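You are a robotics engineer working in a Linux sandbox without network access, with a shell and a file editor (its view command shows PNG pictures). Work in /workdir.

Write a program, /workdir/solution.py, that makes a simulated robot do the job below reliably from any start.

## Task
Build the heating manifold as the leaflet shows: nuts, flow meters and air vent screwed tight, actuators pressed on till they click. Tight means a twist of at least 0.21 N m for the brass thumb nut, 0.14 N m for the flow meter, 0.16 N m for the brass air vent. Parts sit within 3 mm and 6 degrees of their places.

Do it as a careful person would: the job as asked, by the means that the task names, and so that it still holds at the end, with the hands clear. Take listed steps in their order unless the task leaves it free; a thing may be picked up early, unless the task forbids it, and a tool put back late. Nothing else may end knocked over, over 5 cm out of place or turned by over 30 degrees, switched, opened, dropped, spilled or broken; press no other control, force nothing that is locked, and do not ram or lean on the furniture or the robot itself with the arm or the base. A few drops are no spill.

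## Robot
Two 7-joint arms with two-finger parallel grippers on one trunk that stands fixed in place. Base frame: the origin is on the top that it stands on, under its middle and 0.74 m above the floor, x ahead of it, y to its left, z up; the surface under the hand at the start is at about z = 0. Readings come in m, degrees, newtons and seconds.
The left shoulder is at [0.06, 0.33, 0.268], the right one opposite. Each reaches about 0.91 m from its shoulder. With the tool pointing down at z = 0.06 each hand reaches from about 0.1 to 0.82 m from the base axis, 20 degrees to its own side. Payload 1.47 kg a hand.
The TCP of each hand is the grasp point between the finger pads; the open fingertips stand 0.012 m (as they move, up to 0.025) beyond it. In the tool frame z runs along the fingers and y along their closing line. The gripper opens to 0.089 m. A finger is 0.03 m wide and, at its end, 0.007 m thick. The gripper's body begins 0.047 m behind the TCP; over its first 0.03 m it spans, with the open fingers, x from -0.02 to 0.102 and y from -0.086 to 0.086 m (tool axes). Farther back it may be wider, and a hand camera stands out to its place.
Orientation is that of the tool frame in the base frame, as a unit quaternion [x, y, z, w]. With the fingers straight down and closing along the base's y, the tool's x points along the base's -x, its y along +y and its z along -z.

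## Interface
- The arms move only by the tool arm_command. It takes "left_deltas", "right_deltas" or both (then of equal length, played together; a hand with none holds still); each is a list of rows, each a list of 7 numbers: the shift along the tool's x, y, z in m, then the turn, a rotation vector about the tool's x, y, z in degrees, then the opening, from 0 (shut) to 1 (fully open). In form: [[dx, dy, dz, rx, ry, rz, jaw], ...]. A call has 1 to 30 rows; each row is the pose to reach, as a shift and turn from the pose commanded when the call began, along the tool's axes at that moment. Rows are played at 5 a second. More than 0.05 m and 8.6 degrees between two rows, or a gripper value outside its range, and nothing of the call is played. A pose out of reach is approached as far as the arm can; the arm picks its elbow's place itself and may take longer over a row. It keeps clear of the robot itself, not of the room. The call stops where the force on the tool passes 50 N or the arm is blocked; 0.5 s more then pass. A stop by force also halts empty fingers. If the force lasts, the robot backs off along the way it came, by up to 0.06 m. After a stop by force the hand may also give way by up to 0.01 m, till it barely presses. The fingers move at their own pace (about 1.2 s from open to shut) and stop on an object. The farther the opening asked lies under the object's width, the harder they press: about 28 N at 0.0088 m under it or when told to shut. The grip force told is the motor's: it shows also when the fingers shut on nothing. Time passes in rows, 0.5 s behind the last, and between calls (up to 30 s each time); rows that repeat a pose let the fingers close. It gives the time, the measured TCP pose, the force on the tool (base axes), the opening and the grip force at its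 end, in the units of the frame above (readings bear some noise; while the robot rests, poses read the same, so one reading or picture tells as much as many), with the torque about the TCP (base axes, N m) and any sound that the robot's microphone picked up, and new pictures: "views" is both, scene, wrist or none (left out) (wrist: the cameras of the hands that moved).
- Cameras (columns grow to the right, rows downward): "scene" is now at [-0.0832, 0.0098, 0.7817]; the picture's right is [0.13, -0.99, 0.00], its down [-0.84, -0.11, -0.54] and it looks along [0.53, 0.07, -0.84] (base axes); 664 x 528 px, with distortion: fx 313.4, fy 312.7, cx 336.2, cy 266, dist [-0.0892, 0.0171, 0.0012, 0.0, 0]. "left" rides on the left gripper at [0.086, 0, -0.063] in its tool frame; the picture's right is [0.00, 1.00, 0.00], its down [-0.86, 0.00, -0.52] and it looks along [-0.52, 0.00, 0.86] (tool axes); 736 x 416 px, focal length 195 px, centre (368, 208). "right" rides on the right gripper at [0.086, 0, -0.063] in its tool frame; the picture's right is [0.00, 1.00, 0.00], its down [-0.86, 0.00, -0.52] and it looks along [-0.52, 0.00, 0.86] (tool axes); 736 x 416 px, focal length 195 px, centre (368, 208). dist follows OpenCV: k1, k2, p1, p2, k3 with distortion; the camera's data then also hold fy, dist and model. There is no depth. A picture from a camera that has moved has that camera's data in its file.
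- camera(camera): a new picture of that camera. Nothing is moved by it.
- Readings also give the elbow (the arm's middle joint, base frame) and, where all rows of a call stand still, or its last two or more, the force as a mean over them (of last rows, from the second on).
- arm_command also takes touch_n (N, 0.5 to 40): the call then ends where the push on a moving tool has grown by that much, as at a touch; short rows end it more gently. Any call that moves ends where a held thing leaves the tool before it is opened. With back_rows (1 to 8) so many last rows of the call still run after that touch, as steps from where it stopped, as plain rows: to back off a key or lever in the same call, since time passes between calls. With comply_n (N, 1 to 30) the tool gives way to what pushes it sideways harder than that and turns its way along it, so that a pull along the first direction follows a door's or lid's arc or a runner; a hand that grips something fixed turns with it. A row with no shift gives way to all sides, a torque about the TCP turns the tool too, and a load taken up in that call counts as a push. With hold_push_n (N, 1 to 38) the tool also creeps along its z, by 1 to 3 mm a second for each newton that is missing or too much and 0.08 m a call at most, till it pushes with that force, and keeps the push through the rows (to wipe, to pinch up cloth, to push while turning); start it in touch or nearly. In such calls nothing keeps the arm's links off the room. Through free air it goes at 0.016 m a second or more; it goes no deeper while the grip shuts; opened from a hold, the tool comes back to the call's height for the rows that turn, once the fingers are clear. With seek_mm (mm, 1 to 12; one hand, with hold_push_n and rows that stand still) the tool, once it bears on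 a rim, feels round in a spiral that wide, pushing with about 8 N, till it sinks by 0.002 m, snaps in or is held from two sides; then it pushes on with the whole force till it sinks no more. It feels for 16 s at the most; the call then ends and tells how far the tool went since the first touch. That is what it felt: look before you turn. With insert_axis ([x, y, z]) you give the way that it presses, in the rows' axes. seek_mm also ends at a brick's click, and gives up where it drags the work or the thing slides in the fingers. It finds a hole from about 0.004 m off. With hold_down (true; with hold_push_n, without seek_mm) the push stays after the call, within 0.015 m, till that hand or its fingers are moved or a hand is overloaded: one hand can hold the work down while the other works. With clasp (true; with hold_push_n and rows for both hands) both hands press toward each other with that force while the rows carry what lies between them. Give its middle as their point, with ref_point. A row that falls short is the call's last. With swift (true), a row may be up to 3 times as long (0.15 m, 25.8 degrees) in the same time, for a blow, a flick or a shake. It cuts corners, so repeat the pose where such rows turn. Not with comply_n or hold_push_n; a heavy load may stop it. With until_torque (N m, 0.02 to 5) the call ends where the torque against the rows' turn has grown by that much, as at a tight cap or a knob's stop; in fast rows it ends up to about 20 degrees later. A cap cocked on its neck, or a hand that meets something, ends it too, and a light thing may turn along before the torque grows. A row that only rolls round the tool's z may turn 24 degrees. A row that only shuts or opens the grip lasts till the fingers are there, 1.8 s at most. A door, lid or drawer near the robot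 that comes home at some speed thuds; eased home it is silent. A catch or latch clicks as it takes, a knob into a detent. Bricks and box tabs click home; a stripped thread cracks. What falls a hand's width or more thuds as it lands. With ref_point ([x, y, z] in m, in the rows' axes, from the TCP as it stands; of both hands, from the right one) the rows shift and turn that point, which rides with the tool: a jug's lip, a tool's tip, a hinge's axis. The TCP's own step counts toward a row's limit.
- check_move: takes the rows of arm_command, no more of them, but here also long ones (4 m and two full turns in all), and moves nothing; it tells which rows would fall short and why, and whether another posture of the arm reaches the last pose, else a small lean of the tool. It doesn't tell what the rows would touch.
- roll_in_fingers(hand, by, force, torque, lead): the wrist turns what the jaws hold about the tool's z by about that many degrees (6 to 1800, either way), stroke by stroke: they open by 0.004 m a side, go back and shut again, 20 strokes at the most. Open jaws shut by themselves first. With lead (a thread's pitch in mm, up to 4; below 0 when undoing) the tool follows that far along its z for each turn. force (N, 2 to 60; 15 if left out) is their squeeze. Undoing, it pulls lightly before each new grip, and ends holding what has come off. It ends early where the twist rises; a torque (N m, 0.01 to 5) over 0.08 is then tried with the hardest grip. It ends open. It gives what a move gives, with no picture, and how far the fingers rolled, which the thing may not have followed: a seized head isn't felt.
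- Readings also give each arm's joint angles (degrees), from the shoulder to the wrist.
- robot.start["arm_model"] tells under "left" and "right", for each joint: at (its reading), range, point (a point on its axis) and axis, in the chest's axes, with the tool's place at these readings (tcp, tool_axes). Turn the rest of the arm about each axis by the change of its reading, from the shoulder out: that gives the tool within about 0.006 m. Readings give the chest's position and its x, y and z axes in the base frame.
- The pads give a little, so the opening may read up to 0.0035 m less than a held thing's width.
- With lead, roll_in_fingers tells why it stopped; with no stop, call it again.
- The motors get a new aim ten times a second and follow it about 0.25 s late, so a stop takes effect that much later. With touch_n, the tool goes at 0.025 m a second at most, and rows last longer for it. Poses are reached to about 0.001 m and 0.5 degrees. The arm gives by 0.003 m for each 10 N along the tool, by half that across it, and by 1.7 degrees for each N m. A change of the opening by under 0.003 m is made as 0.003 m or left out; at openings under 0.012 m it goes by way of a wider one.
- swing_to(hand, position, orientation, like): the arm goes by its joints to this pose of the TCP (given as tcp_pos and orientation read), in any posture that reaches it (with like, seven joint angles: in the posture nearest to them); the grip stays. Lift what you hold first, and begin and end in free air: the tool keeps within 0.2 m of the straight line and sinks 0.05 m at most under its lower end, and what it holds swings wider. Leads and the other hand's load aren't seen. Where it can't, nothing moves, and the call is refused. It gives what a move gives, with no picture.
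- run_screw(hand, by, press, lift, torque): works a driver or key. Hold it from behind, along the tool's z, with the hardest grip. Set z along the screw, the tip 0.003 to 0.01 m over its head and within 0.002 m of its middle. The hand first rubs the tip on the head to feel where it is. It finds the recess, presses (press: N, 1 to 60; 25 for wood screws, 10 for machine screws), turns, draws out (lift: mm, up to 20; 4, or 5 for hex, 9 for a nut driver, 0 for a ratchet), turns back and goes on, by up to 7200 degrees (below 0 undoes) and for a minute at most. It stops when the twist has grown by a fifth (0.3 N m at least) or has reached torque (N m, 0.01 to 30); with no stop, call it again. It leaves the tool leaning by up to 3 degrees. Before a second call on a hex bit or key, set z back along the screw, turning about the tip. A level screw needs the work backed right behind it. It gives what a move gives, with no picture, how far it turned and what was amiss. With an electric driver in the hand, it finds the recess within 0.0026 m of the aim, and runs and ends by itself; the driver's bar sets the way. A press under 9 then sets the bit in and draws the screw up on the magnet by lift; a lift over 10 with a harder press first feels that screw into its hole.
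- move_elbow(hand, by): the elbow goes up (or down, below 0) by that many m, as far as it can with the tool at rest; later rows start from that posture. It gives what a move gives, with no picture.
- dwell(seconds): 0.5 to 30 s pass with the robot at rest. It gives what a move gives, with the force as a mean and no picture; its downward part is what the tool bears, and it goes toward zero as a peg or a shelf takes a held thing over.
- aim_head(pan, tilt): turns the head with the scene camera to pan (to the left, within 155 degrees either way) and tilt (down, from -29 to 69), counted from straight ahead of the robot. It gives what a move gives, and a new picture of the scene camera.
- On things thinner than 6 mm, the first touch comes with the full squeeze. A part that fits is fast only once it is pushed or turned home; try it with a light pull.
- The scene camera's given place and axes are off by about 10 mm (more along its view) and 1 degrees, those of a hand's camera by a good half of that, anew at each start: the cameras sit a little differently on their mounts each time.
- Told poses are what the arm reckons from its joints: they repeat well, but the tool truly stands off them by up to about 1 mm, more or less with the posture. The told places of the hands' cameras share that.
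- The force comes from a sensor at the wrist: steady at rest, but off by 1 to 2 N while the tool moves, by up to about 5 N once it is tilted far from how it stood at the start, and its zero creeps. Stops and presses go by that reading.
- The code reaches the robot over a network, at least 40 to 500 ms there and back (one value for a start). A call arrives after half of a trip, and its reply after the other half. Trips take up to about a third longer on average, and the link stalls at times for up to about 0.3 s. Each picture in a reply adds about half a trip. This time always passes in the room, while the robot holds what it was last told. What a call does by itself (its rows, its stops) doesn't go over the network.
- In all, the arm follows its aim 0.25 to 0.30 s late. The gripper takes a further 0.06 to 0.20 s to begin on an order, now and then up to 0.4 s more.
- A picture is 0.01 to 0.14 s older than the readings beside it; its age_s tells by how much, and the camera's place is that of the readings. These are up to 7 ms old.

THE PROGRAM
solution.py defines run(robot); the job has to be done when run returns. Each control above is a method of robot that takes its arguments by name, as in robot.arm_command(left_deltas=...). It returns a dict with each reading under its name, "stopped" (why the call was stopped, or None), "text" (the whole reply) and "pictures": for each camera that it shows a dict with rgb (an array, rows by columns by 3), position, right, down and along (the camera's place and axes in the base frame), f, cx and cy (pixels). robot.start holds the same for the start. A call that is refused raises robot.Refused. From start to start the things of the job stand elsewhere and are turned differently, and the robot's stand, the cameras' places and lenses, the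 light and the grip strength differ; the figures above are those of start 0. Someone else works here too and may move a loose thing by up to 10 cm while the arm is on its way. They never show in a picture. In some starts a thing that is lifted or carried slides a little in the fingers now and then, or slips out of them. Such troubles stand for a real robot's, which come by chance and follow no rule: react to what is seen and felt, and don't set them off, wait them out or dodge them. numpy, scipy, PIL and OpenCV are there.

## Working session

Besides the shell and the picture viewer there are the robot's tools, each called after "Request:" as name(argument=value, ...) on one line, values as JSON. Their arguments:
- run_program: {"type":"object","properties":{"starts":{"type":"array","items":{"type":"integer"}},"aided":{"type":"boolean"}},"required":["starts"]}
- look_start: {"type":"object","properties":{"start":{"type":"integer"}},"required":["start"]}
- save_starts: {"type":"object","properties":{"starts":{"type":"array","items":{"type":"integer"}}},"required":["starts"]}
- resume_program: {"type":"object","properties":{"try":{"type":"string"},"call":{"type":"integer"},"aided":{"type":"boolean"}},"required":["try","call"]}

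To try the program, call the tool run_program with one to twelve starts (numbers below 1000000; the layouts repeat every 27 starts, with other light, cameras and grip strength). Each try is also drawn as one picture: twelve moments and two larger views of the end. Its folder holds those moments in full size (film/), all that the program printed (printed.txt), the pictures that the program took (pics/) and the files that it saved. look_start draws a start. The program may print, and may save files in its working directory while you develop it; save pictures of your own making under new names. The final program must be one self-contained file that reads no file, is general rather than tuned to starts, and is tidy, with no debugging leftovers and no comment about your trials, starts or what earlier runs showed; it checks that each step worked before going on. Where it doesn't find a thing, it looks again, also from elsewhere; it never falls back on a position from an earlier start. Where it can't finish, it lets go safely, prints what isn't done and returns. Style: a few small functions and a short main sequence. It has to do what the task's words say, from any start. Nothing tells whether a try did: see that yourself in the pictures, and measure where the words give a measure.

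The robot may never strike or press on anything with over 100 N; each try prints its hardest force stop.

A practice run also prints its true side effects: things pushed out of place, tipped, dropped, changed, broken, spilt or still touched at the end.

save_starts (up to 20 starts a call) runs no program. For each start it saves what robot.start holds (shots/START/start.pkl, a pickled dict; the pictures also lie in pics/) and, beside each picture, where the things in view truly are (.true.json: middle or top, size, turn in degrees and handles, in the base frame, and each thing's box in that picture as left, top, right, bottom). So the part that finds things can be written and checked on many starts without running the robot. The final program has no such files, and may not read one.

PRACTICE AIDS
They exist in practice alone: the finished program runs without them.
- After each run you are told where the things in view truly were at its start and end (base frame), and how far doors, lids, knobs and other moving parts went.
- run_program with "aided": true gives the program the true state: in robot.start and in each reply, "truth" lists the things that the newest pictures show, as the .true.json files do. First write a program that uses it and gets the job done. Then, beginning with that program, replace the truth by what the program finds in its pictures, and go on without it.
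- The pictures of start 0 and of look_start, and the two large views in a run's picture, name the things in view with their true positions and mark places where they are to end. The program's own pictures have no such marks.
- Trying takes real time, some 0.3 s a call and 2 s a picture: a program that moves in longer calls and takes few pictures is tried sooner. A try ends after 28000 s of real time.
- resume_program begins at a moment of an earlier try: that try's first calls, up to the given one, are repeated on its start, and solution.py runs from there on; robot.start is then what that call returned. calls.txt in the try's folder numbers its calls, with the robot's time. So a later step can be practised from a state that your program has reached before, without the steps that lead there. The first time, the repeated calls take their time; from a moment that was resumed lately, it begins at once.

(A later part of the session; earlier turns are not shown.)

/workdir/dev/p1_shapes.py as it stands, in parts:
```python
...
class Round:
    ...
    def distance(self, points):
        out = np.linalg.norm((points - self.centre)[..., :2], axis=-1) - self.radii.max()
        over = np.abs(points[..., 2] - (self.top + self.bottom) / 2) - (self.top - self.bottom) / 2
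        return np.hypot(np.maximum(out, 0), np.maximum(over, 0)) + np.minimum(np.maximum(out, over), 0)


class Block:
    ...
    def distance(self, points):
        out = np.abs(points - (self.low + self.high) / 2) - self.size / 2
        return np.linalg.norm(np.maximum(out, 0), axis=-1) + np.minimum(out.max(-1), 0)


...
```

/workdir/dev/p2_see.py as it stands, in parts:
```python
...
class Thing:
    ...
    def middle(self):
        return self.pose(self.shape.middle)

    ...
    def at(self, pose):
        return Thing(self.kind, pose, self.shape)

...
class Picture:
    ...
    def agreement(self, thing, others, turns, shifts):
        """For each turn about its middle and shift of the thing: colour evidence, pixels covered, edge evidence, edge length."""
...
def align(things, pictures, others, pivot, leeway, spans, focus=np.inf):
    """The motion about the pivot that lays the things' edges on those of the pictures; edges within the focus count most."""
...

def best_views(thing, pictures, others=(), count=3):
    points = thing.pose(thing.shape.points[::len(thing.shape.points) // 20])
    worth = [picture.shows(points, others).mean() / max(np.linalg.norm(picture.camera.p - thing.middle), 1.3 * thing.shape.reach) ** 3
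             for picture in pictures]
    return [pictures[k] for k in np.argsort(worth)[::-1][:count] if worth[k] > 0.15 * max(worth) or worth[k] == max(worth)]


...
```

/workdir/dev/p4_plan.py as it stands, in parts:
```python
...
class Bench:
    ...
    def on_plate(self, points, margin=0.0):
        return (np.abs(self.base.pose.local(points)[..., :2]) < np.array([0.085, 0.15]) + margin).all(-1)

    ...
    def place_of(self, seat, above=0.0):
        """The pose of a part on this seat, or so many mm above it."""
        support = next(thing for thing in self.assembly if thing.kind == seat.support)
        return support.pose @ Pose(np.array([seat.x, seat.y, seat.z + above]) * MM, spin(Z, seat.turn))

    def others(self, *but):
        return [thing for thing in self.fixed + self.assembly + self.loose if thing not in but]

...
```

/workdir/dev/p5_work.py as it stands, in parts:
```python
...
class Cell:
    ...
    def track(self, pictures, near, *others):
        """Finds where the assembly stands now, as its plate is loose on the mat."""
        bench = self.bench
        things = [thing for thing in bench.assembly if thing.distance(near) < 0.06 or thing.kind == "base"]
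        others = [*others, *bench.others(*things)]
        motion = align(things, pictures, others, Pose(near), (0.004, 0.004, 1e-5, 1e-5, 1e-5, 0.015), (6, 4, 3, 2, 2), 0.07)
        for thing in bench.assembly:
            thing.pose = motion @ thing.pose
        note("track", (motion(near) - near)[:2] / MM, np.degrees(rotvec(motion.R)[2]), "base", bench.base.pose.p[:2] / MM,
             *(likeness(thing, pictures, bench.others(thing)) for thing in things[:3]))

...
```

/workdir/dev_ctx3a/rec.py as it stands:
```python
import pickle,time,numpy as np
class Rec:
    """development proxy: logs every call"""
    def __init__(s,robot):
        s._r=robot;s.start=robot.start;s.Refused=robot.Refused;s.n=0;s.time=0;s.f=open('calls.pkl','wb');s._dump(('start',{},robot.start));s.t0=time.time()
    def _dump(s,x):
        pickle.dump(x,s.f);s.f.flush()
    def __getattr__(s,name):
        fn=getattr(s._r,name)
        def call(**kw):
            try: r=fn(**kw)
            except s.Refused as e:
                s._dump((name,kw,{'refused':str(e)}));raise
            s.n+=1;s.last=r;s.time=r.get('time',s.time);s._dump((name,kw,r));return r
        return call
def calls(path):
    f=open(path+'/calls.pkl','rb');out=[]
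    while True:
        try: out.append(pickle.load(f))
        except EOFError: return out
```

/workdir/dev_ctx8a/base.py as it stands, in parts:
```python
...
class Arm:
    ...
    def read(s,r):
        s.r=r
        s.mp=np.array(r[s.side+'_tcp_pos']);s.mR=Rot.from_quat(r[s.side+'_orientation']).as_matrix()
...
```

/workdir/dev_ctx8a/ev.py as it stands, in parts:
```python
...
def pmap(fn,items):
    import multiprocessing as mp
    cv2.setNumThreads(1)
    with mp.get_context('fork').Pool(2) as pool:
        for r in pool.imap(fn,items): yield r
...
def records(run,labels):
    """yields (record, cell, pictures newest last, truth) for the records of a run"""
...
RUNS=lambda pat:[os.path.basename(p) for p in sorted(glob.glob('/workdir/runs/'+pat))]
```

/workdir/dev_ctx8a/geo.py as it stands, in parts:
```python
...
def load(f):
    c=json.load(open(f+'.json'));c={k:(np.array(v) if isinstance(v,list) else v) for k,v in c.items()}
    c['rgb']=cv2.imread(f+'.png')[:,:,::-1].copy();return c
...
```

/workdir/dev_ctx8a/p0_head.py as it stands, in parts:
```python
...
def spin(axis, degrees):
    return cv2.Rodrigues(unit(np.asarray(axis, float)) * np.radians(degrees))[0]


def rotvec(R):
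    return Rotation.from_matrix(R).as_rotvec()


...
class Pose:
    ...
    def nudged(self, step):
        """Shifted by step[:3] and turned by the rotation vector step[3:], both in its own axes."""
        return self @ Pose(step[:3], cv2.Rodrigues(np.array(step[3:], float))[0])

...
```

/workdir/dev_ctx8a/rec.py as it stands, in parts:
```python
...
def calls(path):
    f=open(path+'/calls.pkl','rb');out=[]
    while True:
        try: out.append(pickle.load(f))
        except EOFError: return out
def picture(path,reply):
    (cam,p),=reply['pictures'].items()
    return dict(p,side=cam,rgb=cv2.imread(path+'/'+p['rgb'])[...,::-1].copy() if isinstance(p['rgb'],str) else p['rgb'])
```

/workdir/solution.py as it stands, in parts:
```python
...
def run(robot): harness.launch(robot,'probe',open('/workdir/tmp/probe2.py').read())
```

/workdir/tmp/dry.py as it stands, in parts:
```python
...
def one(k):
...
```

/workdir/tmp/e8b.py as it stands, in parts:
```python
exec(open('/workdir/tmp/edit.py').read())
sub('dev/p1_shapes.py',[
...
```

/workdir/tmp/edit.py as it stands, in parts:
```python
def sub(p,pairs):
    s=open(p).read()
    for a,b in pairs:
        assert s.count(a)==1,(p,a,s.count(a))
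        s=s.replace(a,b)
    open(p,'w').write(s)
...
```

```bash
cd /workdir; cat dev/ev.py; cat tmp/insp1.py; cat tmp/dry.py; cat dev/rec.py; cat tmp/edit.py; df -h /workdir | tail -1; du -sh runs
```

```text
"""offline evaluation helpers; exec'd on top of the built source"""
import sys,time,pickle,os;sys.path.insert(0,'/workdir/dev')
import build,ds,view
exec(build.source())
def seen(t): return '%s(%d,%d,%d|%d)'%(t.kind,*np.round(t.middle*1000),round(angle(t.pose.axis,Z)))
def record(*a): pass
def checkpoint(*a): pass
def setup(k,recal=False):
    d=ds.get(k);f='/workdir/tmp/cal_%d.pkl'%k
    if recal or not os.path.exists(f):
        out={}
        for side,a in(('left',0),('right',4)):
            m,b,miss=calibrate([Picture(p,FULL_OPEN,Pose()) for p in d['pics'][a:a+4]]);out[side]=(m.p,m.R,b.p,b.R,miss)
        pickle.dump(out,open(f,'wb'))
    c=pickle.load(open(f,'rb'));d['cal']=c
    d['pic']=lambda i:Picture(d['pics'][i],FULL_OPEN,Pose(*c[d['pics'][i]['side']][:2]))
    b0,b1=Pose(*c['left'][2:4]),Pose(*c['right'][2:4]);d['bench']=Bench(b0.nudged(b0.step_to(b1)/2))
    d['nsurvey']=20 if k!=5 else 20
    if d['looks']:
        d['nsurvey']=min(20,len(d['pics']))
    return d
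def fake_cell(bench):
    c=Cell.__new__(Cell);c.bench=bench;c.arms=[];c.astray=set();return c
def match(t,truth):
    us=[u for u in truth if u['kind']==t.kind]
    u=min(us,key=lambda u:np.linalg.norm(u['centre']-t.middle)) if us else None
    if u is None or np.linalg.norm(u['centre']-t.middle)>0.03: return None
    return u
def errors(t,u):
    e=(t.middle-u['centre'])*1000;dt=angle(t.pose.axis,Z)-u['tilt'];dy=0
    if t.kind not in ROUND:
        dy=(np.degrees(np.arctan2(t.pose.R[1,0],t.pose.R[0,0]))-u['yaw']+180)%360-180
        if t.kind=='strap': dy=dy%180-90
    return e,dt,dy
def save_things(f,ts): pickle.dump([(t.kind,t.pose.p,t.pose.R) for t in ts],open(f,'wb'))
def load_things(f): return [Thing(k,Pose(p,R)) for k,p,R in pickle.load(open(f,'rb'))]
def pmap(fn,items):
    import multiprocessing as mp
    cv2.setNumThreads(1)
    with mp.get_context('fork').Pool(2) as pool:
        for r in pool.imap(fn,items): yield r
def layout(k):
    """start readings and the bench with the loose parts as the survey found them"""
    c=pickle.load(open('/workdir/tmp/cal_%d.pkl'%k,'rb'));b0,b1=Pose(*c['left'][2:4]),Pose(*c['right'][2:4]);b=Bench(b0.nudged(b0.step_to(b1)/2))
    b.loose=load_things('/workdir/tmp/found_%d.pkl'%k);st=pickle.load(open('/workdir/shots/%d/start.pkl'%k,'rb'));st.pop('pictures')
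    return st,b
class Still:
    Refused=KeyError
    def __init__(s,start): s.start=start
    def dwell(s,**k): return dict(s.start,stopped=None)
def draw_map(b,centre,half=0.15,extra=(),f='/workdir/tmp/a.png',S=3000):
    im=np.full((int(2*half*S),)*2+(3,),235,np.uint8)
    col=dict(steel=(150,150,150),brass=(40,160,200),red=(0,0,220),blue=(220,60,0),black=(20,20,20),white=(255,255,255),grey=(120,120,120),clear=(90,140,140),wood=(90,150,190),plate=(170,160,150))
    g=np.stack(np.meshgrid(np.arange(im.shape[0]),np.arange(im.shape[1]),indexing='ij'),-1)
    P=np.concatenate([centre[:2]+half-g/S,g[...,:1]*0],-1);im[b.ground(P)>.005]=(170,200,170)
    pts=[(p,col[l]) for t in [*b.others(),*extra] for p,l in zip(t.pose(t.shape.points),t.shape.looks) if p[2]<.12]
    for p,c in sorted(pts,key=lambda x:x[0][2]):
        v,u=((centre[:2]+half-p[:2])*S).astype(int);cv2.circle(im,(int(u),int(v)),5,c,-1)
    cv2.imwrite(f,im);return im
import harness,rec,glob,types
KINDS={v:k for k,v in harness.NAMES.items()}
def records(run,labels):
    """yields (record, cell, pictures newest last, truth) for the records of a run"""
    path='/workdir/runs/'+run;cs=rec.calls(path);f=open(path+'/records.pkl','rb')
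    while True:
        try: r=pickle.load(f)
        except EOFError: return
        if r['label'] not in labels: continue
        c=Cell.__new__(Cell);c.arms=[types.SimpleNamespace(side=s) for s in('left','right')];harness.load(globals(),c,r)
        idx=[i for i in range(max(1,r['index']-6),r['index']+1) if cs[i][0]=='camera'][-(1 if r['label']=='hold' else 2):];pics=[];truth=[]
        for i in idx:
            d=rec.picture(path,cs[i][2]);a=c.arms[d['side']=='right']
            w=next(x[2][d['side']+'_grip_width'] for x in cs[i::-1] if d['side']+'_grip_width' in x[2])
            pics.append(Picture(d,w,a.mount));truth+=[dict(t,kind=KINDS.get(t['name'],t['name'])) for t in cs[i][2].get('truth',[])]
        k,p,R=r['thing'];yield r,c,Thing(k,Pose(p,R)),pics,truth
RUNS=lambda pat:[os.path.basename(p) for p in sorted(glob.glob('/workdir/runs/'+pat))]
"""new inspect numbers on recorded confirm pictures"""
exec(open('/workdir/dev/ev.py').read())
def job(run):
    out=[]
    for r,c,t,pics,truth in records(run,('confirm',)):
        b=c.bench;seat=min((s for st in LEAFLET for s in st if s.kind==t.kind),key=lambda s:np.linalg.norm(b.place_of(s).p-t.pose.p))
        h=(t.pose.p-b.place_of(seat).p)[2]/MM;others=b.others();part=t.at(b.place_of(seat,h))
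        leeway = (0.0005, 0.0005, 0.002, 1e-5, 1e-5, 1e-5) if seat.kind in ROUND else (0.004, 0.001, 0.002, 0.02, 0.02, 0.05)
        f=fit(part,pics,others,leeway,axes=part.pose.R);off=part.pose.step_to(f.pose);u=match(part,truth)
        out.append((run[-3:],r['n'],t.kind,round(h),off*[1e3,1e3,1e3,57.3,57.3,57.3],np.ravel(likeness(f,pics,others)),None if u is None else np.r_[(u['centre']-part.middle)@part.pose.R*1e3,u['tilt']]))
    return out
res=[x for o in pmap(job,RUNS('02[34]_*')) for x in o];pickle.dump(res,open('/workdir/tmp/insp1.pkl','wb'))
np.set_printoptions(precision=1,suppress=True,linewidth=200)
for k in PARTS:
    for h in sorted({x[3] for x in res if x[2]==k}):
        xs=[x for x in res if x[2]==k and x[3]==h];o=np.array([x[4] for x in xs]);l=np.array([x[5] for x in xs])
        print(k,h,len(xs),'med',np.median(o,0),'lo',o.min(0),'hi',o.max(0),'edge',np.sort(l[:,1])[:3].round(2).tolist(),'col',np.sort(l[:,0])[:3].round(2).tolist())
for x in res:
    if x[2] not in ROUND and (np.abs(x[4][:3]).max()>1.2 or np.abs(x[4][3:]).max()>1.2) or x[5][1]<.3: print(*x)
"""kinematic dry run of the whole job: paths, reach and collisions"""
exec(open('/workdir/dev/ev.py').read())
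import traceback,types
LOG=[];CELL=[None];VERB='-v' in sys.argv
def stack(): return [f.name for f in traceback.extract_stack() if f.filename=='<string>' and f.name not in('ask','call','play','follow','<lambda>','persist','run','fill','<module>','pmap','travel','go','move')]
def log(*w):
    s=' '.join(map(str,w))
    if not LOG or LOG[-1][:40]!=s[:40]: LOG.append(s)
class Stub:
    class Refused(Exception): pass
    def __init__(s,start):
        s.start=start;s.t=0;s.k={d:Kinematics(start,d) for d in('left','right')};s.q={d:np.array(start[d+'_joint angles'],float) for d in s.k}
        s.pose={d:Pose(start[d+'_tcp_pos'],Rotation.from_quat(start[d+'_orientation']).as_matrix()) for d in s.k};s.w={d:FULL_OPEN for d in s.k};s.block={d:0 for d in s.k};s.heard='';s.n=0
    def reply(s,stopped=None,**k):
        r=dict(stopped=stopped,text='head pan'+' '*200,heard=s.heard,**k);s.heard='';s.n+=1;s.t+=.7
        for d in s.k: r.update({d+'_tcp_pos':s.pose[d].p,d+'_orientation':Rotation.from_matrix(s.pose[d].R).as_quat(),d+'_joint angles':s.q[d],d+'_ft_force':np.zeros(3),d+'_grip_width':s.w[d]})
        return r
    def dwell(s,seconds): s.t+=seconds;return s.reply()
    def roll_in_fingers(s,hand,by,**k): s.t+=by*.04;s.w[hand]=s.w[hand]+0;return s.reply('torque',**{'fingers rolled':by/2})
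    def move_elbow(s,hand,by): log('ELBOW',hand,s.q[hand].round());s.q[hand]=min(s.k[hand].postures(s.pose[hand]) or [s.q[hand]],key=lambda q:abs(q[6]-s.q[hand][6])+abs(q[2]));return s.reply()
    def swing_to(s,hand,position,orientation,like):
        log('SWING',hand,stack()[-2:],s.q[hand].round(),np.round(like));s.pose[hand]=Pose(position,Rotation.from_quat(orientation).as_matrix());s.q[hand]=np.array(like);return s.reply()
    def arm_command(s,left_deltas=None,right_deltas=None,**o):
        d='left' if left_deltas else 'right';p0=last=s.pose[d];names=stack()
        if 'hold_push_n' in o and 'seek_mm' not in o: s.heard='snap'
        for row in left_deltas or right_deltas:
            p=p0.nudged(np.r_[row[:3],np.radians(row[3:6])]);st=last.step_to(p);last=p;s.t+=.2
            if np.linalg.norm(st[:3])>.05 or np.degrees(np.linalg.norm(st[3:]))>8.6: log('ROW TOO LONG',names[-2:],st.round(3));raise s.Refused('long')
            global MARGINS,KEEP_OFF
            m,ko=MARGINS,KEEP_OFF;MARGINS=0*m+.5;KEEP_OFF=ko-np.array([0,0,0,1,1,1])*.012
            q=s.k[d].solve(p,s.q[d]);ok=clear_of_robot(p);MARGINS,KEEP_OFF=m,ko
            if q is None or not ok: log('SHORT','ik' if q is None else 'keepoff',d,names[-2:],(p.p*1000).round(),'tilt %.0f'%angle(p.axis,-Z),s.q[d].round());continue
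            if np.abs(q-s.q[d]).max()>50: log('JUMP',d,names[-2:],s.q[d].round(),q.round())
            s.q[d],s.pose[d]=q,p;want=row[6]*FULL_OPEN
            if want>s.block[d]: s.block[d]=0
            w=max(want,s.block[d]);s.w[d]=w if 'grip' in names else s.w[d]+np.clip(w-s.w[d],-.015,.015)
            if 'grip' not in names: s.collide(d,names)
        return s.reply()
    def collide(s,d,names):
        c=CELL[0]
        if not c or not c.bench: return
        arm=c.arms[d=='right'];o=c.other(arm);hand=hand_for(s.pose[d],round(s.w[d]/2,3)*2,0);movers=[hand]
        if arm.held and names[-1] not in('poke','feel','take','slide_on'): movers.append(arm.held.at(s.pose[d]@arm.held.pose))
        others=[t for t in c.bench.others() if t.kind!='robot' or True]+[hand_for(s.pose[o.side],round(s.w[o.side]/2,3)*2,0)]+([o.held.at(s.pose[o.side]@o.held.pose)] if o.held else [])
        for m in movers:
            if c.bench.headroom(m)<(0 if m is hand else -.003) and 'lay_down' not in names: log('GROUND',m.kind,names[-2:],round(c.bench.headroom(m)*1000,1))
            for t in others:
                if np.linalg.norm(t.middle-m.middle)<t.shape.reach+m.shape.reach and not('touch' in names and t.kind in('actuator','strap') or 'click_on' in names and t.kind=='actuator'):
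                    g=gap_between(m,t.corners)
                    if g<-.0015: log('HIT',m.kind,t.kind,names[-2:],d,round(g*1000,1),(s.pose[d].p*1000).round(),seen(t))
def note(*w):
    if w[0] in('TROUBLE','laid down','push','STUCK') or VERB and w[0] in('take',): log(*w,*([f.name for f in traceback.extract_tb(w[1].__traceback__)][2:] if w[0]=='TROUBLE' else []))
def restore(cell): CELL[0]=cell;return False
remaining=lambda s:s
Cell.check_hold=lambda *a:None
def tail(arm): return ''
Arm.look=lambda s:types.SimpleNamespace(tool=s.pose,told=Pose(),explain=lambda t:None)
likeness=lambda *a,**k:(np.ones(1),np.ones(1))
fit=settle=lambda t,*a,**k:t
Cell.refresh=Cell.track=lambda *a:None
_close,_feel=Cell.close_on,Arm.feel
def close_on(s,arm,thing,grasp):
    g=arm.grip
    def grip(o): arm.robot.block[arm.side]=grasp.width;g(o)
    arm.grip=grip
    try: _close(s,arm,thing,grasp)
    finally: del arm.grip
Cell.close_on=close_on
def feel(s,goal,force,step=.004):
    n=stack()[-1]
    if n=='push' and force==10:
        t=min(CELL[0].bench.loose,key=lambda t:np.linalg.norm(t.middle-s.pose.p));t.pose=t.pose.shifted((goal.p-s.pose.p)*.75);t.pose=at_rest(t,CELL[0].bench.ground).pose
    return _feel(s,goal.shifted(Z*{'poke':.006+.005*(force==3),'lay_down':.008,'touch':.008}.get(n,0)),force,step)
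Arm.feel=feel
def one(k):
    global rough_base,calibrate
    st,b=layout(k);LOG.clear();loose=b.loose;CELL[0]=None;t0=time.process_time()
    rough_base=lambda p:b.base;calibrate=lambda ps:(Pose(),b.origin,0.1)
    def search(s,*a): s.bench.loose=[t for t in loose]
    Cell.search=search
    r=Stub(st);import io
    with contextlib.redirect_stdout(io.StringIO()) as f:
        try: run(r)
        except Exception: log(traceback.format_exc()[-600:])
    return '\n  '.join(['L%d cpu %.0f sim %.0f calls %d %s'%(k,time.process_time()-t0,r.t,r.n,f.getvalue().strip()[:90])]+[l[:200] for l in LOG[:60 if VERB else 5]])
for r in pmap(one,[int(a) for a in sys.argv[1:] if a!='-v'] or range(27)): print(r,flush=True)
import pickle,time,os,numpy as np,cv2
LIMIT=7500
class Rec:
    """development proxy: logs every call; pictures go to files of their own"""
    def __init__(s,robot):
        s._r=robot;s.start=robot.start;s.Refused=robot.Refused;s.n=0;s.time=0;s.truth=[];s.index=-1;s.f=open('calls.pkl','wb');s._dump(('start',{},robot.start));s.t0=time.time()
    def _dump(s,x):
        s.index+=1;name,kw,r=x;pics={}
        for cam,p in (r.get('pictures') or {}).items():
            f='img_%04d_%s.png'%(s.index,cam);cv2.imwrite(f,p['rgb'][...,::-1]);pics[cam]=dict(p,rgb=f)
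        pickle.dump((name,kw,dict(r,pictures=pics)),s.f);s.f.flush()
    def __getattr__(s,name):
        fn=getattr(s._r,name)
        def call(**kw):
            if time.time()-s.t0>LIMIT: raise RuntimeError('real time limit')
            try: r=fn(**kw)
            except s.Refused as e:
                s._dump((name,kw,{'refused':str(e)}));raise
            s.n+=1;s.last=r;s.truth=([t for t in r['truth']]+[t for t in s.truth if not any(u['name']==t['name'] and np.linalg.norm(np.subtract(u['centre'],t['centre']))<0.035 for u in r['truth'])])[:60] if name=='camera' and r.get('truth') else s.truth;s.time=r.get('time',s.time);s._dump((name,kw,r));return r
        return call
def calls(path):
    f=open(path+'/calls.pkl','rb');out=[]
    while True:
        try: out.append(pickle.load(f))
        except EOFError: return out
def picture(path,reply):
    (cam,p),=reply['pictures'].items()
    return dict(p,side=cam,rgb=cv2.imread(path+'/'+p['rgb'])[...,::-1].copy() if isinstance(p['rgb'],str) else p['rgb'])
def sub(p,pairs):
    s=open(p).read()
    for a,b in pairs:
        assert s.count(a)==1,(p,a,s.count(a))
        s=s.replace(a,b)
    open(p,'w').write(s)
def between(p,a,b,new):
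    s=open(p).read();i=s.index(a);j=s.index(b,i) if b else len(s)
    open(p,'w').write(s[:i]+new+s[j:])
/dev/vda        252G  7.8G   74G  10% /
6.2G	runs
```

```bash
cd /workdir
cat > tmp/trk1.py <<'EOF'
exec(open('/workdir/dev/ev.py').read())
def pooled(things, pictures, others, turns=np.eye(3)[None], shifts=np.zeros((1, 3)), pivot=0 * X):
    colours, pixels, edges, length = sum(picture.agreement(thing, [*others, *(other for other in things if other is not thing)], turns,
                                                           shifts + (turns - np.eye(3)) @ (thing.middle - pivot)) for picture in pictures for thing in things)
    return colours / (pixels + 30), edges / (length + 15)
def local(things,pictures,others,near,start):
    moved=[t.at(start@t.pose) for t in things]
    return align(moved, pictures, others, Pose(near), (0.004, 0.004, 1e-5, 1e-5, 1e-5, 0.015), (6, 4, 3, 2, 2), 0.07)@start
def job(run):
    out=[];rng=np.random.default_rng(int(run[-3:]))
    for n,(r,c,t,pics,truth) in enumerate(records(run,('confirm','hold'))):
        b=c.bench
        if r['label']=='hold':
            if not b.on_plate(t.middle,0.02) or t.middle[2]>.2: continue
            seats=[s for st in LEAFLET for s in st if s.kind==t.kind and (s.support=='base' or any(a.kind==s.support for a in b.assembly))]
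            if not seats: continue
            near=min((b.place_of(s).p for s in seats),key=lambda p:np.linalg.norm((p-t.pose.p)[:2]))
            if np.linalg.norm((near-t.pose.p)[:2])>.012: continue
        else: near=t.middle
        if n%3 and not run.endswith('179'): continue
        things=[a for a in b.assembly if a.distance(near)<0.06 or a.kind=='base'];others=[t,*b.others(*things)]
        ref=local(things,pics,others,near,Pose())
        for kick in (0,1):
            K=Pose(near).nudged(np.r_[rng.uniform(-.007,.007,2),0,0,0,rng.uniform(-.035,.035)]*kick)@Pose(near).inv()
            ts=[a.at(K@a.pose) for a in things];t0=time.process_time()
            g=np.array(list(itertools.product(np.arange(-9,9.1,1.5),np.arange(-9,9.1,1.5),(-2,-1,0,1,2))))
            turns=Rotation.from_rotvec(np.radians(g[:,2:])*Z).as_matrix();shifts=g*[MM,MM,0]
            col,ed=pooled(ts,pics,others,turns,shifts,near);k=np.argmax(col+2*ed);t1=time.process_time()-t0
            S=Pose(near+shifts[k],turns[k])@Pose(near).inv()
            res=[]
            for m in (local(ts,pics,others,near,Pose()),local(ts,pics,others,near,S)):
                sc=np.ravel(pooled([a.at(m@a.pose) for a in ts],pics,others));d=m@K
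                res.append(np.r_[(d(near)-ref(near))[:2]/MM,np.degrees(rotvec(d.R@ref.R.T)[2]),sc])
            out.append((run[-3:],r['n'],r['label'],t.kind,kick,res[0],res[1],t1))
    return out
res=[x for o in pmap(job,RUNS('025_*')) for x in o];pickle.dump(res,open('/workdir/tmp/trk1.pkl','wb'))
EOF
export OMP_NUM_THREADS=1 OPENBLAS_NUM_THREADS=1; time python3 tmp/trk1.py
cat > tmp/trk2.py <<'EOF'
import pickle,numpy as np
np.set_printoptions(precision=2,suppress=True,linewidth=200)
res=pickle.load(open('/workdir/tmp/trk1.pkl','rb'))
print(len(res),'cpu',np.mean([x[-1] for x in res]))
sc=lambda r:r[3]+2*r[4]
for kick in (0,1):
    xs=[x for x in res if x[4]==kick and x[0]!='179']
    e0=np.array([np.linalg.norm(x[5][:2]) for x in xs]);e1=np.array([np.linalg.norm(x[6][:2]) for x in xs]);d=np.array([sc(x[6])-sc(x[5]) for x in xs])
    print(kick,len(xs),'local bad',(e0>1).sum(),'wide bad',(e1>1).sum())
    for m in (0,.03,.06,.1,.15): print('  margin',m,'bad',(np.where(d>m,e1,e0)>1).sum())
    for x in xs:
        if (np.linalg.norm(x[6][:2])>1): print('   ',*x[:7])
for x in res:
    if x[0]=='179' and x[4]==0 and np.linalg.norm(x[6][:2])>.5: print(*x[:7])
EOF
python3 tmp/trk2.py | head -80
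```

```text
410 cpu 0.584842407260975
0 155 local bad 0 wide bad 5
  margin 0 bad 5
  margin 0.03 bad 2
  margin 0.06 bad 2
  margin 0.1 bad 1
  margin 0.15 bad 1
    167 127 hold red bar 0 [0.   0.   0.   1.57 0.36] [-2.83  2.24  1.2   1.49  0.52]
    168 150 hold strap 0 [0.   0.   0.   1.27 0.48] [ 0.1  -1.    0.03  1.34  0.47]
    168 424 confirm collar 0 [0.   0.   0.   0.72 0.45] [ 0.    1.49 -0.12  0.73  0.46]
    168 739 confirm blue thermometer 0 [0.   0.   0.   0.79 0.43] [-0.86 -0.8  -0.28  0.79  0.44]
    187 404 hold meter 0 [0.   0.   0.   0.59 0.4 ] [0.31 2.34 0.45 0.58 0.42]
1 155 local bad 131 wide bad 3
  margin 0 bad 4
  margin 0.03 bad 4
  margin 0.06 bad 5
  margin 0.1 bad 5
  margin 0.15 bad 7
    167 127 hold red bar 1 [-3.05  4.87 -0.25  1.48  0.34] [-2.83  4.46 -0.25  1.49  0.4 ]
    168 150 hold strap 1 [-5.71 -5.08  1.68  0.29  0.09] [ 0.09 -1.01  0.01  1.34  0.47]
    187 404 hold meter 1 [-6.11  0.32 -1.81  0.39  0.13] [0.18 2.29 0.28 0.6  0.42]
179 219 hold nut 0 [0.   0.   0.   0.76 0.14] [ 3.02 -2.5   2.8   1.16  0.47]
179 229 confirm nut 0 [0.   0.   0.   1.03 0.29] [ 1.04 -1.05  1.58  1.11  0.46]
179 253 hold nut 0 [0.   0.   0.   0.6  0.15] [ 6.51 -1.25  1.58  0.89  0.45]
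179 266 hold nut 0 [0.   0.   0.   0.63 0.14] [ 6.46 -0.85  1.71  0.9   0.45]
179 285 confirm nut 0 [0.   0.   0.   0.79 0.25] [ 4.95 -1.24  1.9   1.05  0.46]
179 305 hold nut 0 [0.   0.   0.   0.93 0.27] [ 4.3  -0.85  2.03  1.08  0.49]
179 308 hold nut 0 [0.   0.   0.   0.96 0.23] [ 4.59 -0.64  2.13  1.08  0.5 ]
179 321 hold nut 0 [0.   0.   0.   0.98 0.28] [ 3.72 -1.06  1.75  1.08  0.5 ]
179 340 confirm nut 0 [0.   0.   0.   1.06 0.47] [ 0.34 -0.39  0.2   1.07  0.47]
179 655 hold vent 0 [0.   0.   0.   0.77 0.41] [ 0.21 -2.62 -0.02  0.77  0.47]
real	5m54.679s
user	10m52.206s
sys	0m24.871s
```

```bash
cd /workdir; cat > tmp/trk3.py <<'EOF'
import pickle,numpy as np
np.set_printoptions(precision=2,suppress=True,linewidth=200)
res=pickle.load(open('/workdir/tmp/trk1.pkl','rb'))
sc=lambda r:r[3]+2*r[4]
good=[x for x in res if x[4]==0 and x[0]!='179'];bad=[x for x in res if x[4]==1 and x[0]!='179' and np.linalg.norm(x[5][:2])>1]
print('good edges',np.percentile([x[5][4] for x in good],[0,2,5,10,25,50]))
print('bad edges',np.percentile([x[5][4] for x in bad],[50,75,90,95,98,100]))
for x in bad:
    if x[5][4]>.3: print(*x[:7])
EOF
python3 tmp/trk3.py; grep -n "^\[12[5-9] \|^\[13[0-9] \|^\[14[0-9] " runs/025_start167/notes.txt | cut -c1-220
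```

```text
good edges [0.35 0.38 0.41 0.43 0.45 0.47]
bad edges [0.23 0.31 0.38 0.44 0.49 0.54]
162 112 confirm red bar 1 [ 0.69 -5.81  0.29  1.05  0.35] [-0.03  0.21  0.16  1.22  0.54]
162 483 hold meter 1 [0.08 3.05 0.2  0.66 0.31] [0.02 0.01 0.03 0.82 0.45]
162 538 hold collar 1 [-0.33 -5.88 -0.28  0.58  0.31] [-0.03  0.04 -0.03  0.75  0.45]
162 815 hold red thermometer 1 [-0.16  7.26 -0.25  0.37  0.32] [-0.07  0.01 -0.08  0.68  0.5 ]
163 156 hold strap 1 [ 1.47 -0.8   0.75  1.09  0.38] [ 0.02 -0.    0.02  1.09  0.48]
163 208 confirm nut 1 [-0.63  3.61  0.43  0.86  0.32] [0.02 0.   0.01 1.13 0.49]
163 465 hold collar 1 [2.24 0.42 1.27 0.63 0.31] [-0.    0.01  0.06  0.71  0.49]
163 768 hold red thermometer 1 [-2.24  0.09 -0.98  0.62  0.41] [-0.06 -0.01 -0.01  0.56  0.5 ]
165 262 hold nut 1 [ 2.95 -0.62 -1.27  1.17  0.33] [0.01 0.67 0.14 1.25 0.45]
165 478 hold collar 1 [ 0.65  1.46 -0.13  0.59  0.39] [-0.01 -0.    0.03  0.64  0.43]
167 127 hold red bar 1 [-3.05  4.87 -0.25  1.48  0.34] [-2.83  4.46 -0.25  1.49  0.4 ]
167 147 confirm blue bar 1 [-0.    4.25 -0.04  1.1   0.49] [-0.   -0.01 -0.    1.2   0.63]
167 395 hold meter 1 [-0.15  2.16 -0.09  0.67  0.44] [-0.15  0.11 -0.07  0.77  0.49]
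167 508 confirm collar 1 [-0.06 -6.    0.04  0.59  0.31] [ 0.05 -0.01 -0.03  0.71  0.47]
167 703 hold actuator 1 [ 0.27  2.69 -0.15  0.74  0.34] [-0.07 -0.02  0.03  0.85  0.48]
167 753 hold actuator 1 [-0.06  1.94  0.29  0.8   0.38] [ 0.12  0.03 -0.08  0.87  0.47]
168 126 hold strap 1 [-0.5   4.24  0.76  0.99  0.33] [-0.16  0.03  0.08  1.45  0.53]
168 371 confirm meter 1 [0.15 3.72 0.56 0.77 0.33] [0.04 0.01 0.04 0.89 0.5 ]
168 463 confirm collar 1 [0.77 1.59 0.55 0.81 0.38] [0.07 0.05 0.03 0.87 0.46]
168 739 confirm blue thermometer 1 [-0.92  2.57 -0.11  0.7   0.33] [-0.05 -0.74  0.27  0.79  0.41]
174 98 confirm blue bar 1 [ 0.02 -3.46  0.05  1.22  0.54] [ 0.   -0.03  0.02  1.27  0.63]
174 135 confirm red bar 1 [-0.04 -6.63  0.28  0.9   0.42] [-0.02 -0.06 -0.06  0.98  0.62]
174 308 confirm meter 1 [-0.36  3.6   0.27  0.74  0.33] [-0.01 -0.01  0.01  0.94  0.49]
174 502 confirm collar 1 [0.1  5.33 0.08 0.45 0.31] [-0.06 -0.05  0.04  0.66  0.46]
174 782 hold vent 1 [-0.26 -1.95 -0.7   0.66  0.36] [-0.04  0.02  0.05  0.66  0.47]
174 972 hold red thermometer 1 [-0.13  1.18 -0.09  0.74  0.45] [0.01 0.   0.01 0.68 0.45]
175 123 hold strap 1 [-2.63  2.39  1.31  0.89  0.31] [0.07 0.34 0.12 1.07 0.46]
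175 640 confirm actuator 1 [-0.05  3.64  0.06  0.7   0.38] [ 0.03  0.02 -0.04  0.78  0.47]
177 107 confirm red bar 1 [ 0.04  5.92 -0.3   0.76  0.46] [-0.01 -0.05 -0.04  0.85  0.62]
177 125 hold strap 1 [ 0.16 -7.89 -0.08  0.76  0.3 ] [ 0.18  0.75 -0.03  1.2   0.47]
177 176 confirm strap 1 [ 1.77 -0.47  0.62  1.04  0.4 ] [-0.15 -0.04  0.02  1.07  0.48]
177 539 confirm vent 1 [-0.07  4.79 -0.    0.59  0.31] [-0.18  0.02  0.08  0.82  0.48]
177 773 confirm red thermometer 1 [ 1.3  -5.07  0.41  0.38  0.33] [-0.02 -0.   -0.01  0.53  0.47]
186 172 confirm strap 1 [3.73 1.36 1.11 0.92 0.33] [-0.05  0.05  0.01  1.14  0.44]
187 102 confirm blue bar 1 [ 0.01  4.71 -0.03  1.27  0.54] [ 0.01 -0.04  0.03  1.37  0.67]
187 213 hold nut 1 [-2.6  -2.43  1.19  1.14  0.32] [ 0.02 -0.   -0.01  1.21  0.44]
187 311 confirm meter 1 [-1.58  0.54  0.07  0.91  0.36] [-0.03 -0.04  0.04  0.95  0.5 ]
188 132 confirm red bar 1 [0.1  2.   0.01 0.72 0.5 ] [-0.01  0.02 -0.04  0.76  0.6 ]
188 194 confirm strap 1 [0.03 2.47 0.05 0.83 0.4 ] [ 0.19 -0.01  0.02  1.05  0.48]
188 318 confirm meter 1 [ 0.03 -1.3  -0.52  0.89  0.46] [-0.02 -0.55  0.12  0.88  0.49]
21:[127 319s] hold red bar(454,49,99|0){-0.4,1.1,-0.8|0} 1.61 0.175 32
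22:[127 319s] track [1.08,-1.51] -0.161 base [409.9,47.6] [-0.02,0.1]
23:[129 323s] poke [0.0,0.0] 13.9 [-0.72,0.18] [-1.9,0.0,-5.9]
24:[131 326s] poke [1.5,0.0] 17.5 [3.2,-0.0] [-0.8,-0.4,-3.6]
25:[133 330s] poke [-1.5,0.0] 0.731 [-1.52,-0.02] [-0.6,-0.1,-3.5]
26:[139 338s] track [-1.6,2.3] 0.258 base [408.3,49.6] [0.48,0.6]
27:[139 338s] inspect red bar(454,48,62|0){-0.6,0.8,-1.2|0} [1.51,0.3,1.72] [0.14,-0.22,-0.03] [1.79,0.5]
28:[143 344s] track [0.17,-0.08] 0.0252 base [408.5,49.5] [0.53,0.61]
29:[143 344s] inspect red bar(454,48,62|0){-0.5,0.8,-1.2|0} [1.41,0.06,1.75] [0.2,-0.31,-0.07] [1.77,0.5]
30:[147 349s] track [-0.36,0.77] 0.0466 base [408.1,50.3] [0.58,0.62]
31:[147 349s] inspect blue bar(364,51,62|0){-0.0,1.2,-1.0|0} [-0.63,0.9,1.48] [0.17,0.17,-0.03] [1.79,0.47]
32:[147 349s] === step 2
```

```bash
cd /workdir; cat > tmp/e9a.py <<'EOF'
exec(open('/workdir/tmp/edit.py').read())
sub('/workdir/dev/p2_see.py',[('''def best_views(''','''def joint_likeness(things, pictures, others, motions):
    """How well the pictures agree with several things that have made each of these motions together."""
    turns, total = np.array([motion.R for motion in motions]), 0
    for thing, picture in itertools.product(things, pictures):
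        shifts = np.array([motion(thing.middle) for motion in motions]) - thing.middle
        total = total + picture.agreement(thing, [*others, *(other for other in things if other is not thing)], turns, shifts)
    colours, pixels, edges, length = total
    return colours / (pixels + 30) + 2 * edges / (length + 15)


def displacement(things, pictures, others, pivot):
    """The level motion that the things have made together; a long one has to fit clearly better than a short one."""
    ticks, leeway = np.arange(-9, 10, 1.5) * MM, (0.004, 0.004, 1e-5, 1e-5, 1e-5, 0.015)
    motions = [Pose(pivot.p + (x, y, 0), spin(Z, turn)) @ pivot.inv() for x in ticks for y in ticks for turn in range(-2, 3)]
    short, long = (align([thing.at(start @ thing.pose) for thing in things], pictures, others, pivot, leeway, (6, 4, 3, 2, 2), 0.07) @ start
                   for start in (Pose(), motions[joint_likeness(things, pictures, others, motions).argmax()]))
    return long if np.diff(joint_likeness(things, pictures, others, [short, long])) > 0.08 else short


def best_views(''')])
sub('/workdir/dev/p5_work.py',[('''        others = [*others, *bench.others(*things)]
        motion = align(things, pictures, others, Pose(near), (0.004, 0.004, 1e-5, 1e-5, 1e-5, 0.015), (6, 4, 3, 2, 2), 0.07)
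''','''        motion = displacement(things, pictures, [*others, *bench.others(*things)], Pose(near))
''')])
EOF
python3 tmp/e9a.py; cat > tmp/trk4.py <<'EOF'
exec(open('/workdir/dev/ev.py').read())
np.set_printoptions(precision=2,suppress=True,linewidth=200)
for n,(r,c,t,pics,truth) in enumerate(records('025_start179',('confirm',))):
    if r['n']>350: break
    b=c.bench;near=t.middle;things=[a for a in b.assembly if a.distance(near)<0.06 or a.kind=='base'];t0=time.process_time()
    m=displacement(things,pics,[t,*b.others(*things)],Pose(near));print(r['n'],t.kind,(m(near)-near)/MM,np.degrees(rotvec(m.R)[2]).round(2),round(time.process_time()-t0,1))
EOF
export OMP_NUM_THREADS=1 OPENBLAS_NUM_THREADS=1; python3 tmp/trk4.py; (timeout 560 python3 tmp/dry.py 3 5 12 17 18 21 23 24 26 > tmp/dry.out 2>&1; cut -c1-220 tmp/dry.out)
```

```text
80 blue bar [-0.   -0.01 -0.  ] 0.0 0.6
102 red bar [0.   0.02 0.  ] 0.02 0.6
106 red bar [0.02 0.   0.  ] 0.01 0.6
110 blue bar [ 0.04 -0.06  0.  ] 0.05 0.7
132 strap [ 0.02 -0.   -0.  ] -0.03 1.7
164 strap [ 0.02 -0.01 -0.  ] -0.0 1.6
171 strap [ 0.05  0.03 -0.  ] 0.03 1.4
177 strap [-0.09 -0.03 -0.  ] -0.0 1.5
229 nut [ 1.89 -1.99 -0.  ] 2.36 1.6
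285 nut [ 5.74 -1.23 -0.  ] 1.84 1.8
340 nut [ 1.8  -0.78 -0.  ] 0.92 1.8
L3 cpu 57 sim 1907 calls 593 The manifold is built.
  ELBOW right [ 105.  -44.  -85.  109.  -45.   80. -148.]
  SHORT ik right ['use', 'park'] [ 523. -354.  309.] tilt 15 [ 167. -115.   -4.  114. -141.  168. -140.]
  SHORT ik right ['use', 'park'] [ 514. -362.  311.] tilt 20 [ 167. -115.   -4.  114. -141.  168. -140.]
  SHORT ik right ['use', 'park'] [ 505. -369.  314.] tilt 24 [ 167. -115.   -4.  114. -141.  168. -140.]
  SHORT ik right ['use', 'park'] [ 496. -377.  315.] tilt 28 [ 167. -115.   -4.  114. -141.  168. -140.]
L5 cpu 82 sim 1824 calls 557 The manifold is built.
  laid down nut(243,50,17|12)
  laid down collar(243,-50,19|15)
L12 cpu 67 sim 1923 calls 600 The manifold is built.
  laid down actuator(367,-225,30|90)
  laid down nut(243,-49,17|10)
  laid down meter(243,-49,20|97)
  laid down collar(243,-49,19|15)
  laid down collar(243,-99,19|14)
L17 cpu 52 sim 1777 calls 545 The manifold is built.
  laid down nut(394,-250,17|8)
  laid down collar(243,-100,19|13)
L18 cpu 54 sim 1859 calls 580 The manifold is built.
  laid down strap(193,125,16|0)
  HIT hand robot ['pick', 'look_at'] left -1.5 [135.  67. 158.] robot(36,0,200|0)
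  laid down nut(193,25,18|16)
  laid down meter(193,-25,20|97)
  laid down collar(193,-50,18|9)
L21 cpu 78 sim 1856 calls 579 The manifold is built.
  laid down meter(342,-224,20|97)
  laid down nut(243,51,17|8)
  laid down nut(242,-99,18|15)
  laid down meter(242,-74,20|97)
  laid down collar(242,-74,19|12)
L23 cpu 53 sim 1831 calls 565 The manifold is built.
  laid down meter(243,-49,20|97)
  laid down strap(244,76,17|0)
L24 cpu 43 sim 1843 calls 563 The manifold is built.
  ELBOW right [  75.  -31.  -65.  120.  -29.   75. -159.]
  JUMP right ['use', 'park'] [  75.  -31.  -65.  120.  -29.   75. -159.] [  17.  -12.  -18.  117.   -3.   74. -173.]
  laid down nut(193,75,18|16)
  laid down collar(193,-50,18|11)
L26 cpu 45 sim 1818 calls 556 The manifold is built.
  laid down nut(193,49,17|13)
  laid down collar(193,-51,16|0)
  laid down collar(193,-51,19|14)
```

```bash
cd /workdir; export OMP_NUM_THREADS=1 OPENBLAS_NUM_THREADS=1; (timeout 280 python3 tmp/dry.py -v 3 > tmp/dry.out 2>&1; cut -c1-170 tmp/dry.out | grep -v "^  SHORT" | head -50; grep -c SHORT tmp/dry.out)
```

```text
L3 cpu 58 sim 1907 calls 593 The manifold is built.
  ELBOW right [ 105.  -44.  -85.  109.  -45.   80. -148.]
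  STUCK right [ 531.86428571 -345.80714286  306.06207043] [ 166.56138013 -114.57885593   -3.63889963  114.47746379 -141.08501317
  167.63914684 -140.28549727] for [ 160. -550.  300.]
  SWING right ['park', 'swing'] [ 170. -104.   -1.  105. -148.  171. -145.] [-45. -29.   1. 122.   1.  87. -43.]
  take actuator(412,-138,30|90) right tilt 15 cost 138 fits 0 spare 16.0
  laid down actuator(192,-125,30|90)
  take blue bar(259,223,30|86) left tilt 46 cost 380 fits 0 spare 9.0
  laid down blue bar(193,425,47|0)
  take red bar(420,463,46|0) left tilt 0 cost 0 fits 1 spare 16.0
  take blue bar(193,425,47|0) left tilt 15 cost 60 fits 1 spare 16.0
  take strap(217,133,14|3) left tilt 3 cost 5 fits 1 spare 16.0
  take strap(157,89,11|7) left tilt 7 cost 17 fits 1 spare 16.0
  take nut(230,351,16|0) left tilt 24 cost 71 fits 1 spare 16.0
  take nut(226,-301,15|12) right tilt 12 cost 107 fits 0 spare 16.0
  laid down nut(192,100,16|0)
  take nut(192,100,16|0) left tilt 0 cost 0 fits 1 spare 16.0
  take meter(289,-188,20|97) right tilt 0 cost 97 fits 0 spare 16.0
  take meter(341,-296,20|97) right tilt 0 cost 97 fits 0 spare 16.0
  take meter(224,-11,17|103) left tilt 0 cost 102 fits 0 spare 16.0
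  take collar(479,-264,16|0) right tilt 0 cost 0 fits 1 spare 16.0
  take collar(527,-206,16|0) right tilt 0 cost 0 fits 1 spare 16.0
  take collar(169,-339,16|7) right tilt 38 cost 160 fits 0 spare 16.0
  laid down collar(192,-25,20|20)
  take collar(192,-25,16|0) right tilt 0 cost 3 fits 1 spare 16.0
  take vent(35,-94,15|90) left tilt 12 cost 137 fits 0 spare 16.0
  take actuator(192,-125,30|90) right tilt 0 cost 95 fits 0 spare 16.0
  take actuator(406,-425,24|114) right tilt 0 cost 122 fits 0 spare 16.0
  take actuator(409,-278,29|90) right tilt 0 cost 162 fits 0 spare 16.0
  take blue thermometer(501,-334,24|0) right tilt 0 cost 0 fits 1 spare 16.0
  take red thermometer(345,-175,24|0) right tilt 0 cost 0 fits 1 spare 16.0
25
```

```bash
cd /workdir; ls runs/025_start162 | grep -v "^img_\|^state_"; head -c 600 runs/025_start162/calls.txt; cat runs/025_start162/printed.txt | tail -5; cat > tmp/stops.py <<'EOF'
import sys,glob,collections;sys.path.insert(0,'/workdir/dev')
import rec,numpy as np
for p in sorted(glob.glob('/workdir/runs/%s_*'%sys.argv[1])):
    cs=rec.calls(p);n=0;c=collections.Counter();big=[]
    for name,kw,r in cs[1:]:
        if 'refused' in r: c['refused '+r['refused'][:40]]+=1;continue
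        n+=1
        if r.get('stopped'): c[r['stopped'][:50]]+=1
        f=max([np.linalg.norm(r[k]) for k in r if k.endswith('ft_force')] or [0])
        if f>38 or r.get('stopped') and 'touch' not in r['stopped'] and 'twist' not in r['stopped'] and 'push' not in r['stopped']: big.append((n,name,round(f),(r.get('stopped') or '')[:60]))
    print(p[-12:],dict(c),big[:6])
EOF
python3 tmp/stops.py 025 | cut -c1-600
```

```text
calls.pkl
calls.txt
film
film.png
notes.txt
pics
printed.txt
records.pkl
solution.py
src.py
1 1.8 s dwell
2 2.9 s dwell
3 4.2 s move_elbow
4 10.1 s arm_command
5 11.9 s arm_command
6 13.4 s arm_command
7 13.5 s camera
8 21.1 s arm_command
9 23.7 s arm_command
10 23.9 s camera
11 28.0 s arm_command
12 28.2 s camera
13 33.7 s arm_command
14 33.8 s camera
15 42.1 s arm_command
16 43.8 s arm_command
17 50.1 s arm_command
18 50.3 s camera
19 57.8 s arm_command
20 60.5 s arm_command
21 60.7 s camera
22 64.8 s arm_command
23 64.9 s camera
24 70.2 s arm_command
25 70.4 s camera
26 77.6 s arm_command
27 79.1 s arm_command
28 79.2 s camera
29 86.1 s arm_command
30 89.4 s arm_command
31 90.7 s The manifold is built.
025_start162 {'stopped in row 11 (left hand): the force on the to': 1, 'stopped in row 12 (left hand): the force on the to': 1, 'stopped in row 14 (right hand): the force on the t': 1, 'stopped in row 19 (right hand): the force on the t': 2, 'stopped in row 4 (left hand): the force on the too': 10, 'stopped in row 3 (left hand): the force on the too': 1, 'stopped in row 13 (left hand): the force on the to': 1, 'stopped in row 19 (left hand): the force on the to': 4, 'stopped in row 7 (left hand): the held thing left ': 1, 'stopped in row 15 (left hand): the force on the to': 1, 'stopped in row
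025_start163 {'stopped in row 12 (left hand): the force on the to': 2, 'stopped in row 14 (right hand): the force on the t': 1, 'stopped in row 19 (right hand): the force on the t': 1, 'stopped in row 5 (left hand): the force on the too': 13, 'stopped in row 13 (left hand): the force on the to': 1, 'stopped in row 20 (left hand): the force on the to': 3, 'stopped in row 5 (right hand): the force on the to': 1, 'stopped in row 4 (right hand): the force on the to': 2, 'stopped in row 8 (right hand): the force on the to': 1, 'the twist at the wrist rose to the torque asked fo': 12, 'stopped in ro
025_start165 {'stopped in row 16 (right hand): the force on the t': 1, 'stopped in row 4 (left hand): the held thing left ': 1, 'stopped in row 12 (right hand): the force on the t': 1, 'stopped in row 12 (left hand): the force on the to': 1, 'stopped in row 14 (left hand): the force on the to': 2, 'stopped in row 20 (left hand): the force on the to': 2, 'stopped in row 4 (left hand): the force on the too': 5, 'stopped in row 5 (left hand): the force on the too': 8, 'stopped in row 9 (left hand): the force on the too': 2, 'the twist at the wrist rose to the torque asked fo': 10, 'stopped in row
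025_start167 {'stopped in row 4 (left hand): the held thing left ': 1, 'stopped in row 10 (left hand): the force on the to': 1, 'stopped in row 7 (right hand): the force on the to': 1, 'stopped in row 4 (right hand): the force on the to': 24, 'stopped in row 10 (right hand): the force on the t': 1, 'stopped in row 14 (right hand): the force on the t': 4, 'stopped in row 20 (right hand): the force on the t': 2, 'stopped in row 5 (right hand): the force on the to': 29, 'stopped in row 9 (right hand): the force on the to': 1, 'the twist at the wrist rose to the torque asked fo': 12, 'stopped in r
025_start168 {'stopped in row 11 (left hand): the force on the to': 1, 'stopped in row 12 (left hand): the force on the to': 1, 'stopped in row 14 (right hand): the force on the t': 2, 'stopped in row 19 (right hand): the force on the t': 2, 'stopped in row 20 (right hand): the force on the t': 1, 'stopped in row 9 (left hand): the force on the too': 1, 'the twist at the wrist rose to the torque asked fo': 12, 'stopped in row 9 (right hand): the force on the to': 1, 'stopped in row 5 (left hand): the force on the too': 7, 'stopped in row 6 (left hand): the force on the too': 4, 'stopped in row
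025_start174 {'stopped in row 15 (right hand): the force on the t': 6, 'stopped in row 12 (left hand): the force on the to': 3, 'stopped in row 14 (right hand): the force on the t': 3, 'stopped in row 20 (right hand): the force on the t': 1, 'stopped in row 13 (left hand): the force on the to': 1, 'stopped in row 19 (left hand): the force on the to': 3, 'stopped in row 8 (right hand): the force on the to': 1, 'the twist at the wrist rose to the torque asked fo': 12, 'stopped in row 9 (right hand): the force on the to': 1, 'stopped in row 5 (left hand): the force on the too': 9, 'stopped in row
025_start175 {'stopped in row 11 (left hand): the force on the to': 1, 'stopped in row 12 (left hand): the force on the to': 1, 'stopped in row 13 (left hand): the force on the to': 1, 'stopped in row 20 (left hand): the force on the to': 1, 'stopped in row 14 (right hand): the force on the t': 1, 'stopped in row 20 (right hand): the force on the t': 1, 'stopped in row 5 (left hand): the force on the too': 11, 'stopped in row 4 (left hand): the force on the too': 2, 'stopped in row 9 (left hand): the force on the too': 1, 'the twist at the wrist rose to the torque asked fo': 12, 'stopped in ro
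025_start177 {'stopped in row 11 (left hand): the force on the to': 1, 'stopped in row 12 (left hand): the force on the to': 2, 'stopped in row 14 (left hand): the force on the to': 1, 'stopped in row 20 (left hand): the force on the to': 3, 'stopped in row 4 (right hand): the force on the to': 7, 'stopped in row 14 (right hand): the force on the t': 1, 'stopped in row 19 (right hand): the force on the t': 1, 'stopped in row 5 (right hand): the force on the to': 5, 'stopped in row 8 (right hand): the force on the to': 3, 'the twist at the wrist rose to the torque asked fo': 12, 'stopped in row
025_start179 {'stopped in row 12 (left hand): the force on the to': 1, 'stopped in row 11 (left hand): the force on the to': 1, 'stopped in row 14 (left hand): the force on the to': 1, 'stopped in row 20 (left hand): the force on the to': 2, 'stopped in row 14 (right hand): the force on the t': 2, 'stopped in row 19 (right hand): the force on the t': 2, 'stopped in row 4 (right hand): the held thing left': 2, 'stopped in row 18 (right hand): the force on the t': 2, 'stopped in row 3 (right hand): the force on the to': 1, 'stopped in row 9 (right hand): the force on the to': 2, 'the twist at th
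025_start186 {'stopped in row 11 (left hand): the force on the to': 2, 'stopped in row 10 (left hand): the force on the to': 12, 'stopped in row 14 (left hand): the force on the to': 1, 'stopped in row 19 (left hand): the force on the to': 1, 'stopped in row 4 (left hand): the force on the too': 1, 'stopped in row 13 (left hand): the force on the to': 1, 'stopped in row 20 (left hand): the force on the to': 1, 'stopped in row 5 (right hand): the force on the to': 1, 'stopped in row 4 (right hand): the force on the to': 1, 'stopped in row 8 (right hand): the force on the to': 1, 'the twist at t
025_start187 {'stopped in row 15 (right hand): the force on the t': 1, 'stopped in row 12 (left hand): the force on the to': 1, 'stopped in row 11 (left hand): the force on the to': 1, 'stopped in row 14 (right hand): the force on the t': 1, 'stopped in row 20 (right hand): the force on the t': 2, 'stopped in row 13 (right hand): the force on the t': 1, 'stopped in row 5 (right hand): the force on the to': 10, 'stopped in row 4 (right hand): the force on the to': 7, 'stopped in row 8 (right hand): the force on the to': 1, 'the twist at the wrist rose to the torque asked fo': 12, 'stopped in ro
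025_start188 {'stopped in row 12 (left hand): the force on the to': 2, 'stopped in row 14 (left hand): the force on the to': 2, 'stopped in row 19 (left hand): the force on the to': 2, 'stopped in row 8 (right hand): the force on the to': 3, 'the twist at the wrist rose to the torque asked fo': 12, 'stopped in row 16 (left hand): the force on the to': 1, 'stopped in row 4 (left hand): the force on the too': 6, 'stopped in row 5 (left hand): the force on the too': 3, 'stopped in row 6 (left hand): the force on the too': 1, 'stopped in row 22 (left hand): the force on the to': 1, 'stopped in row
```

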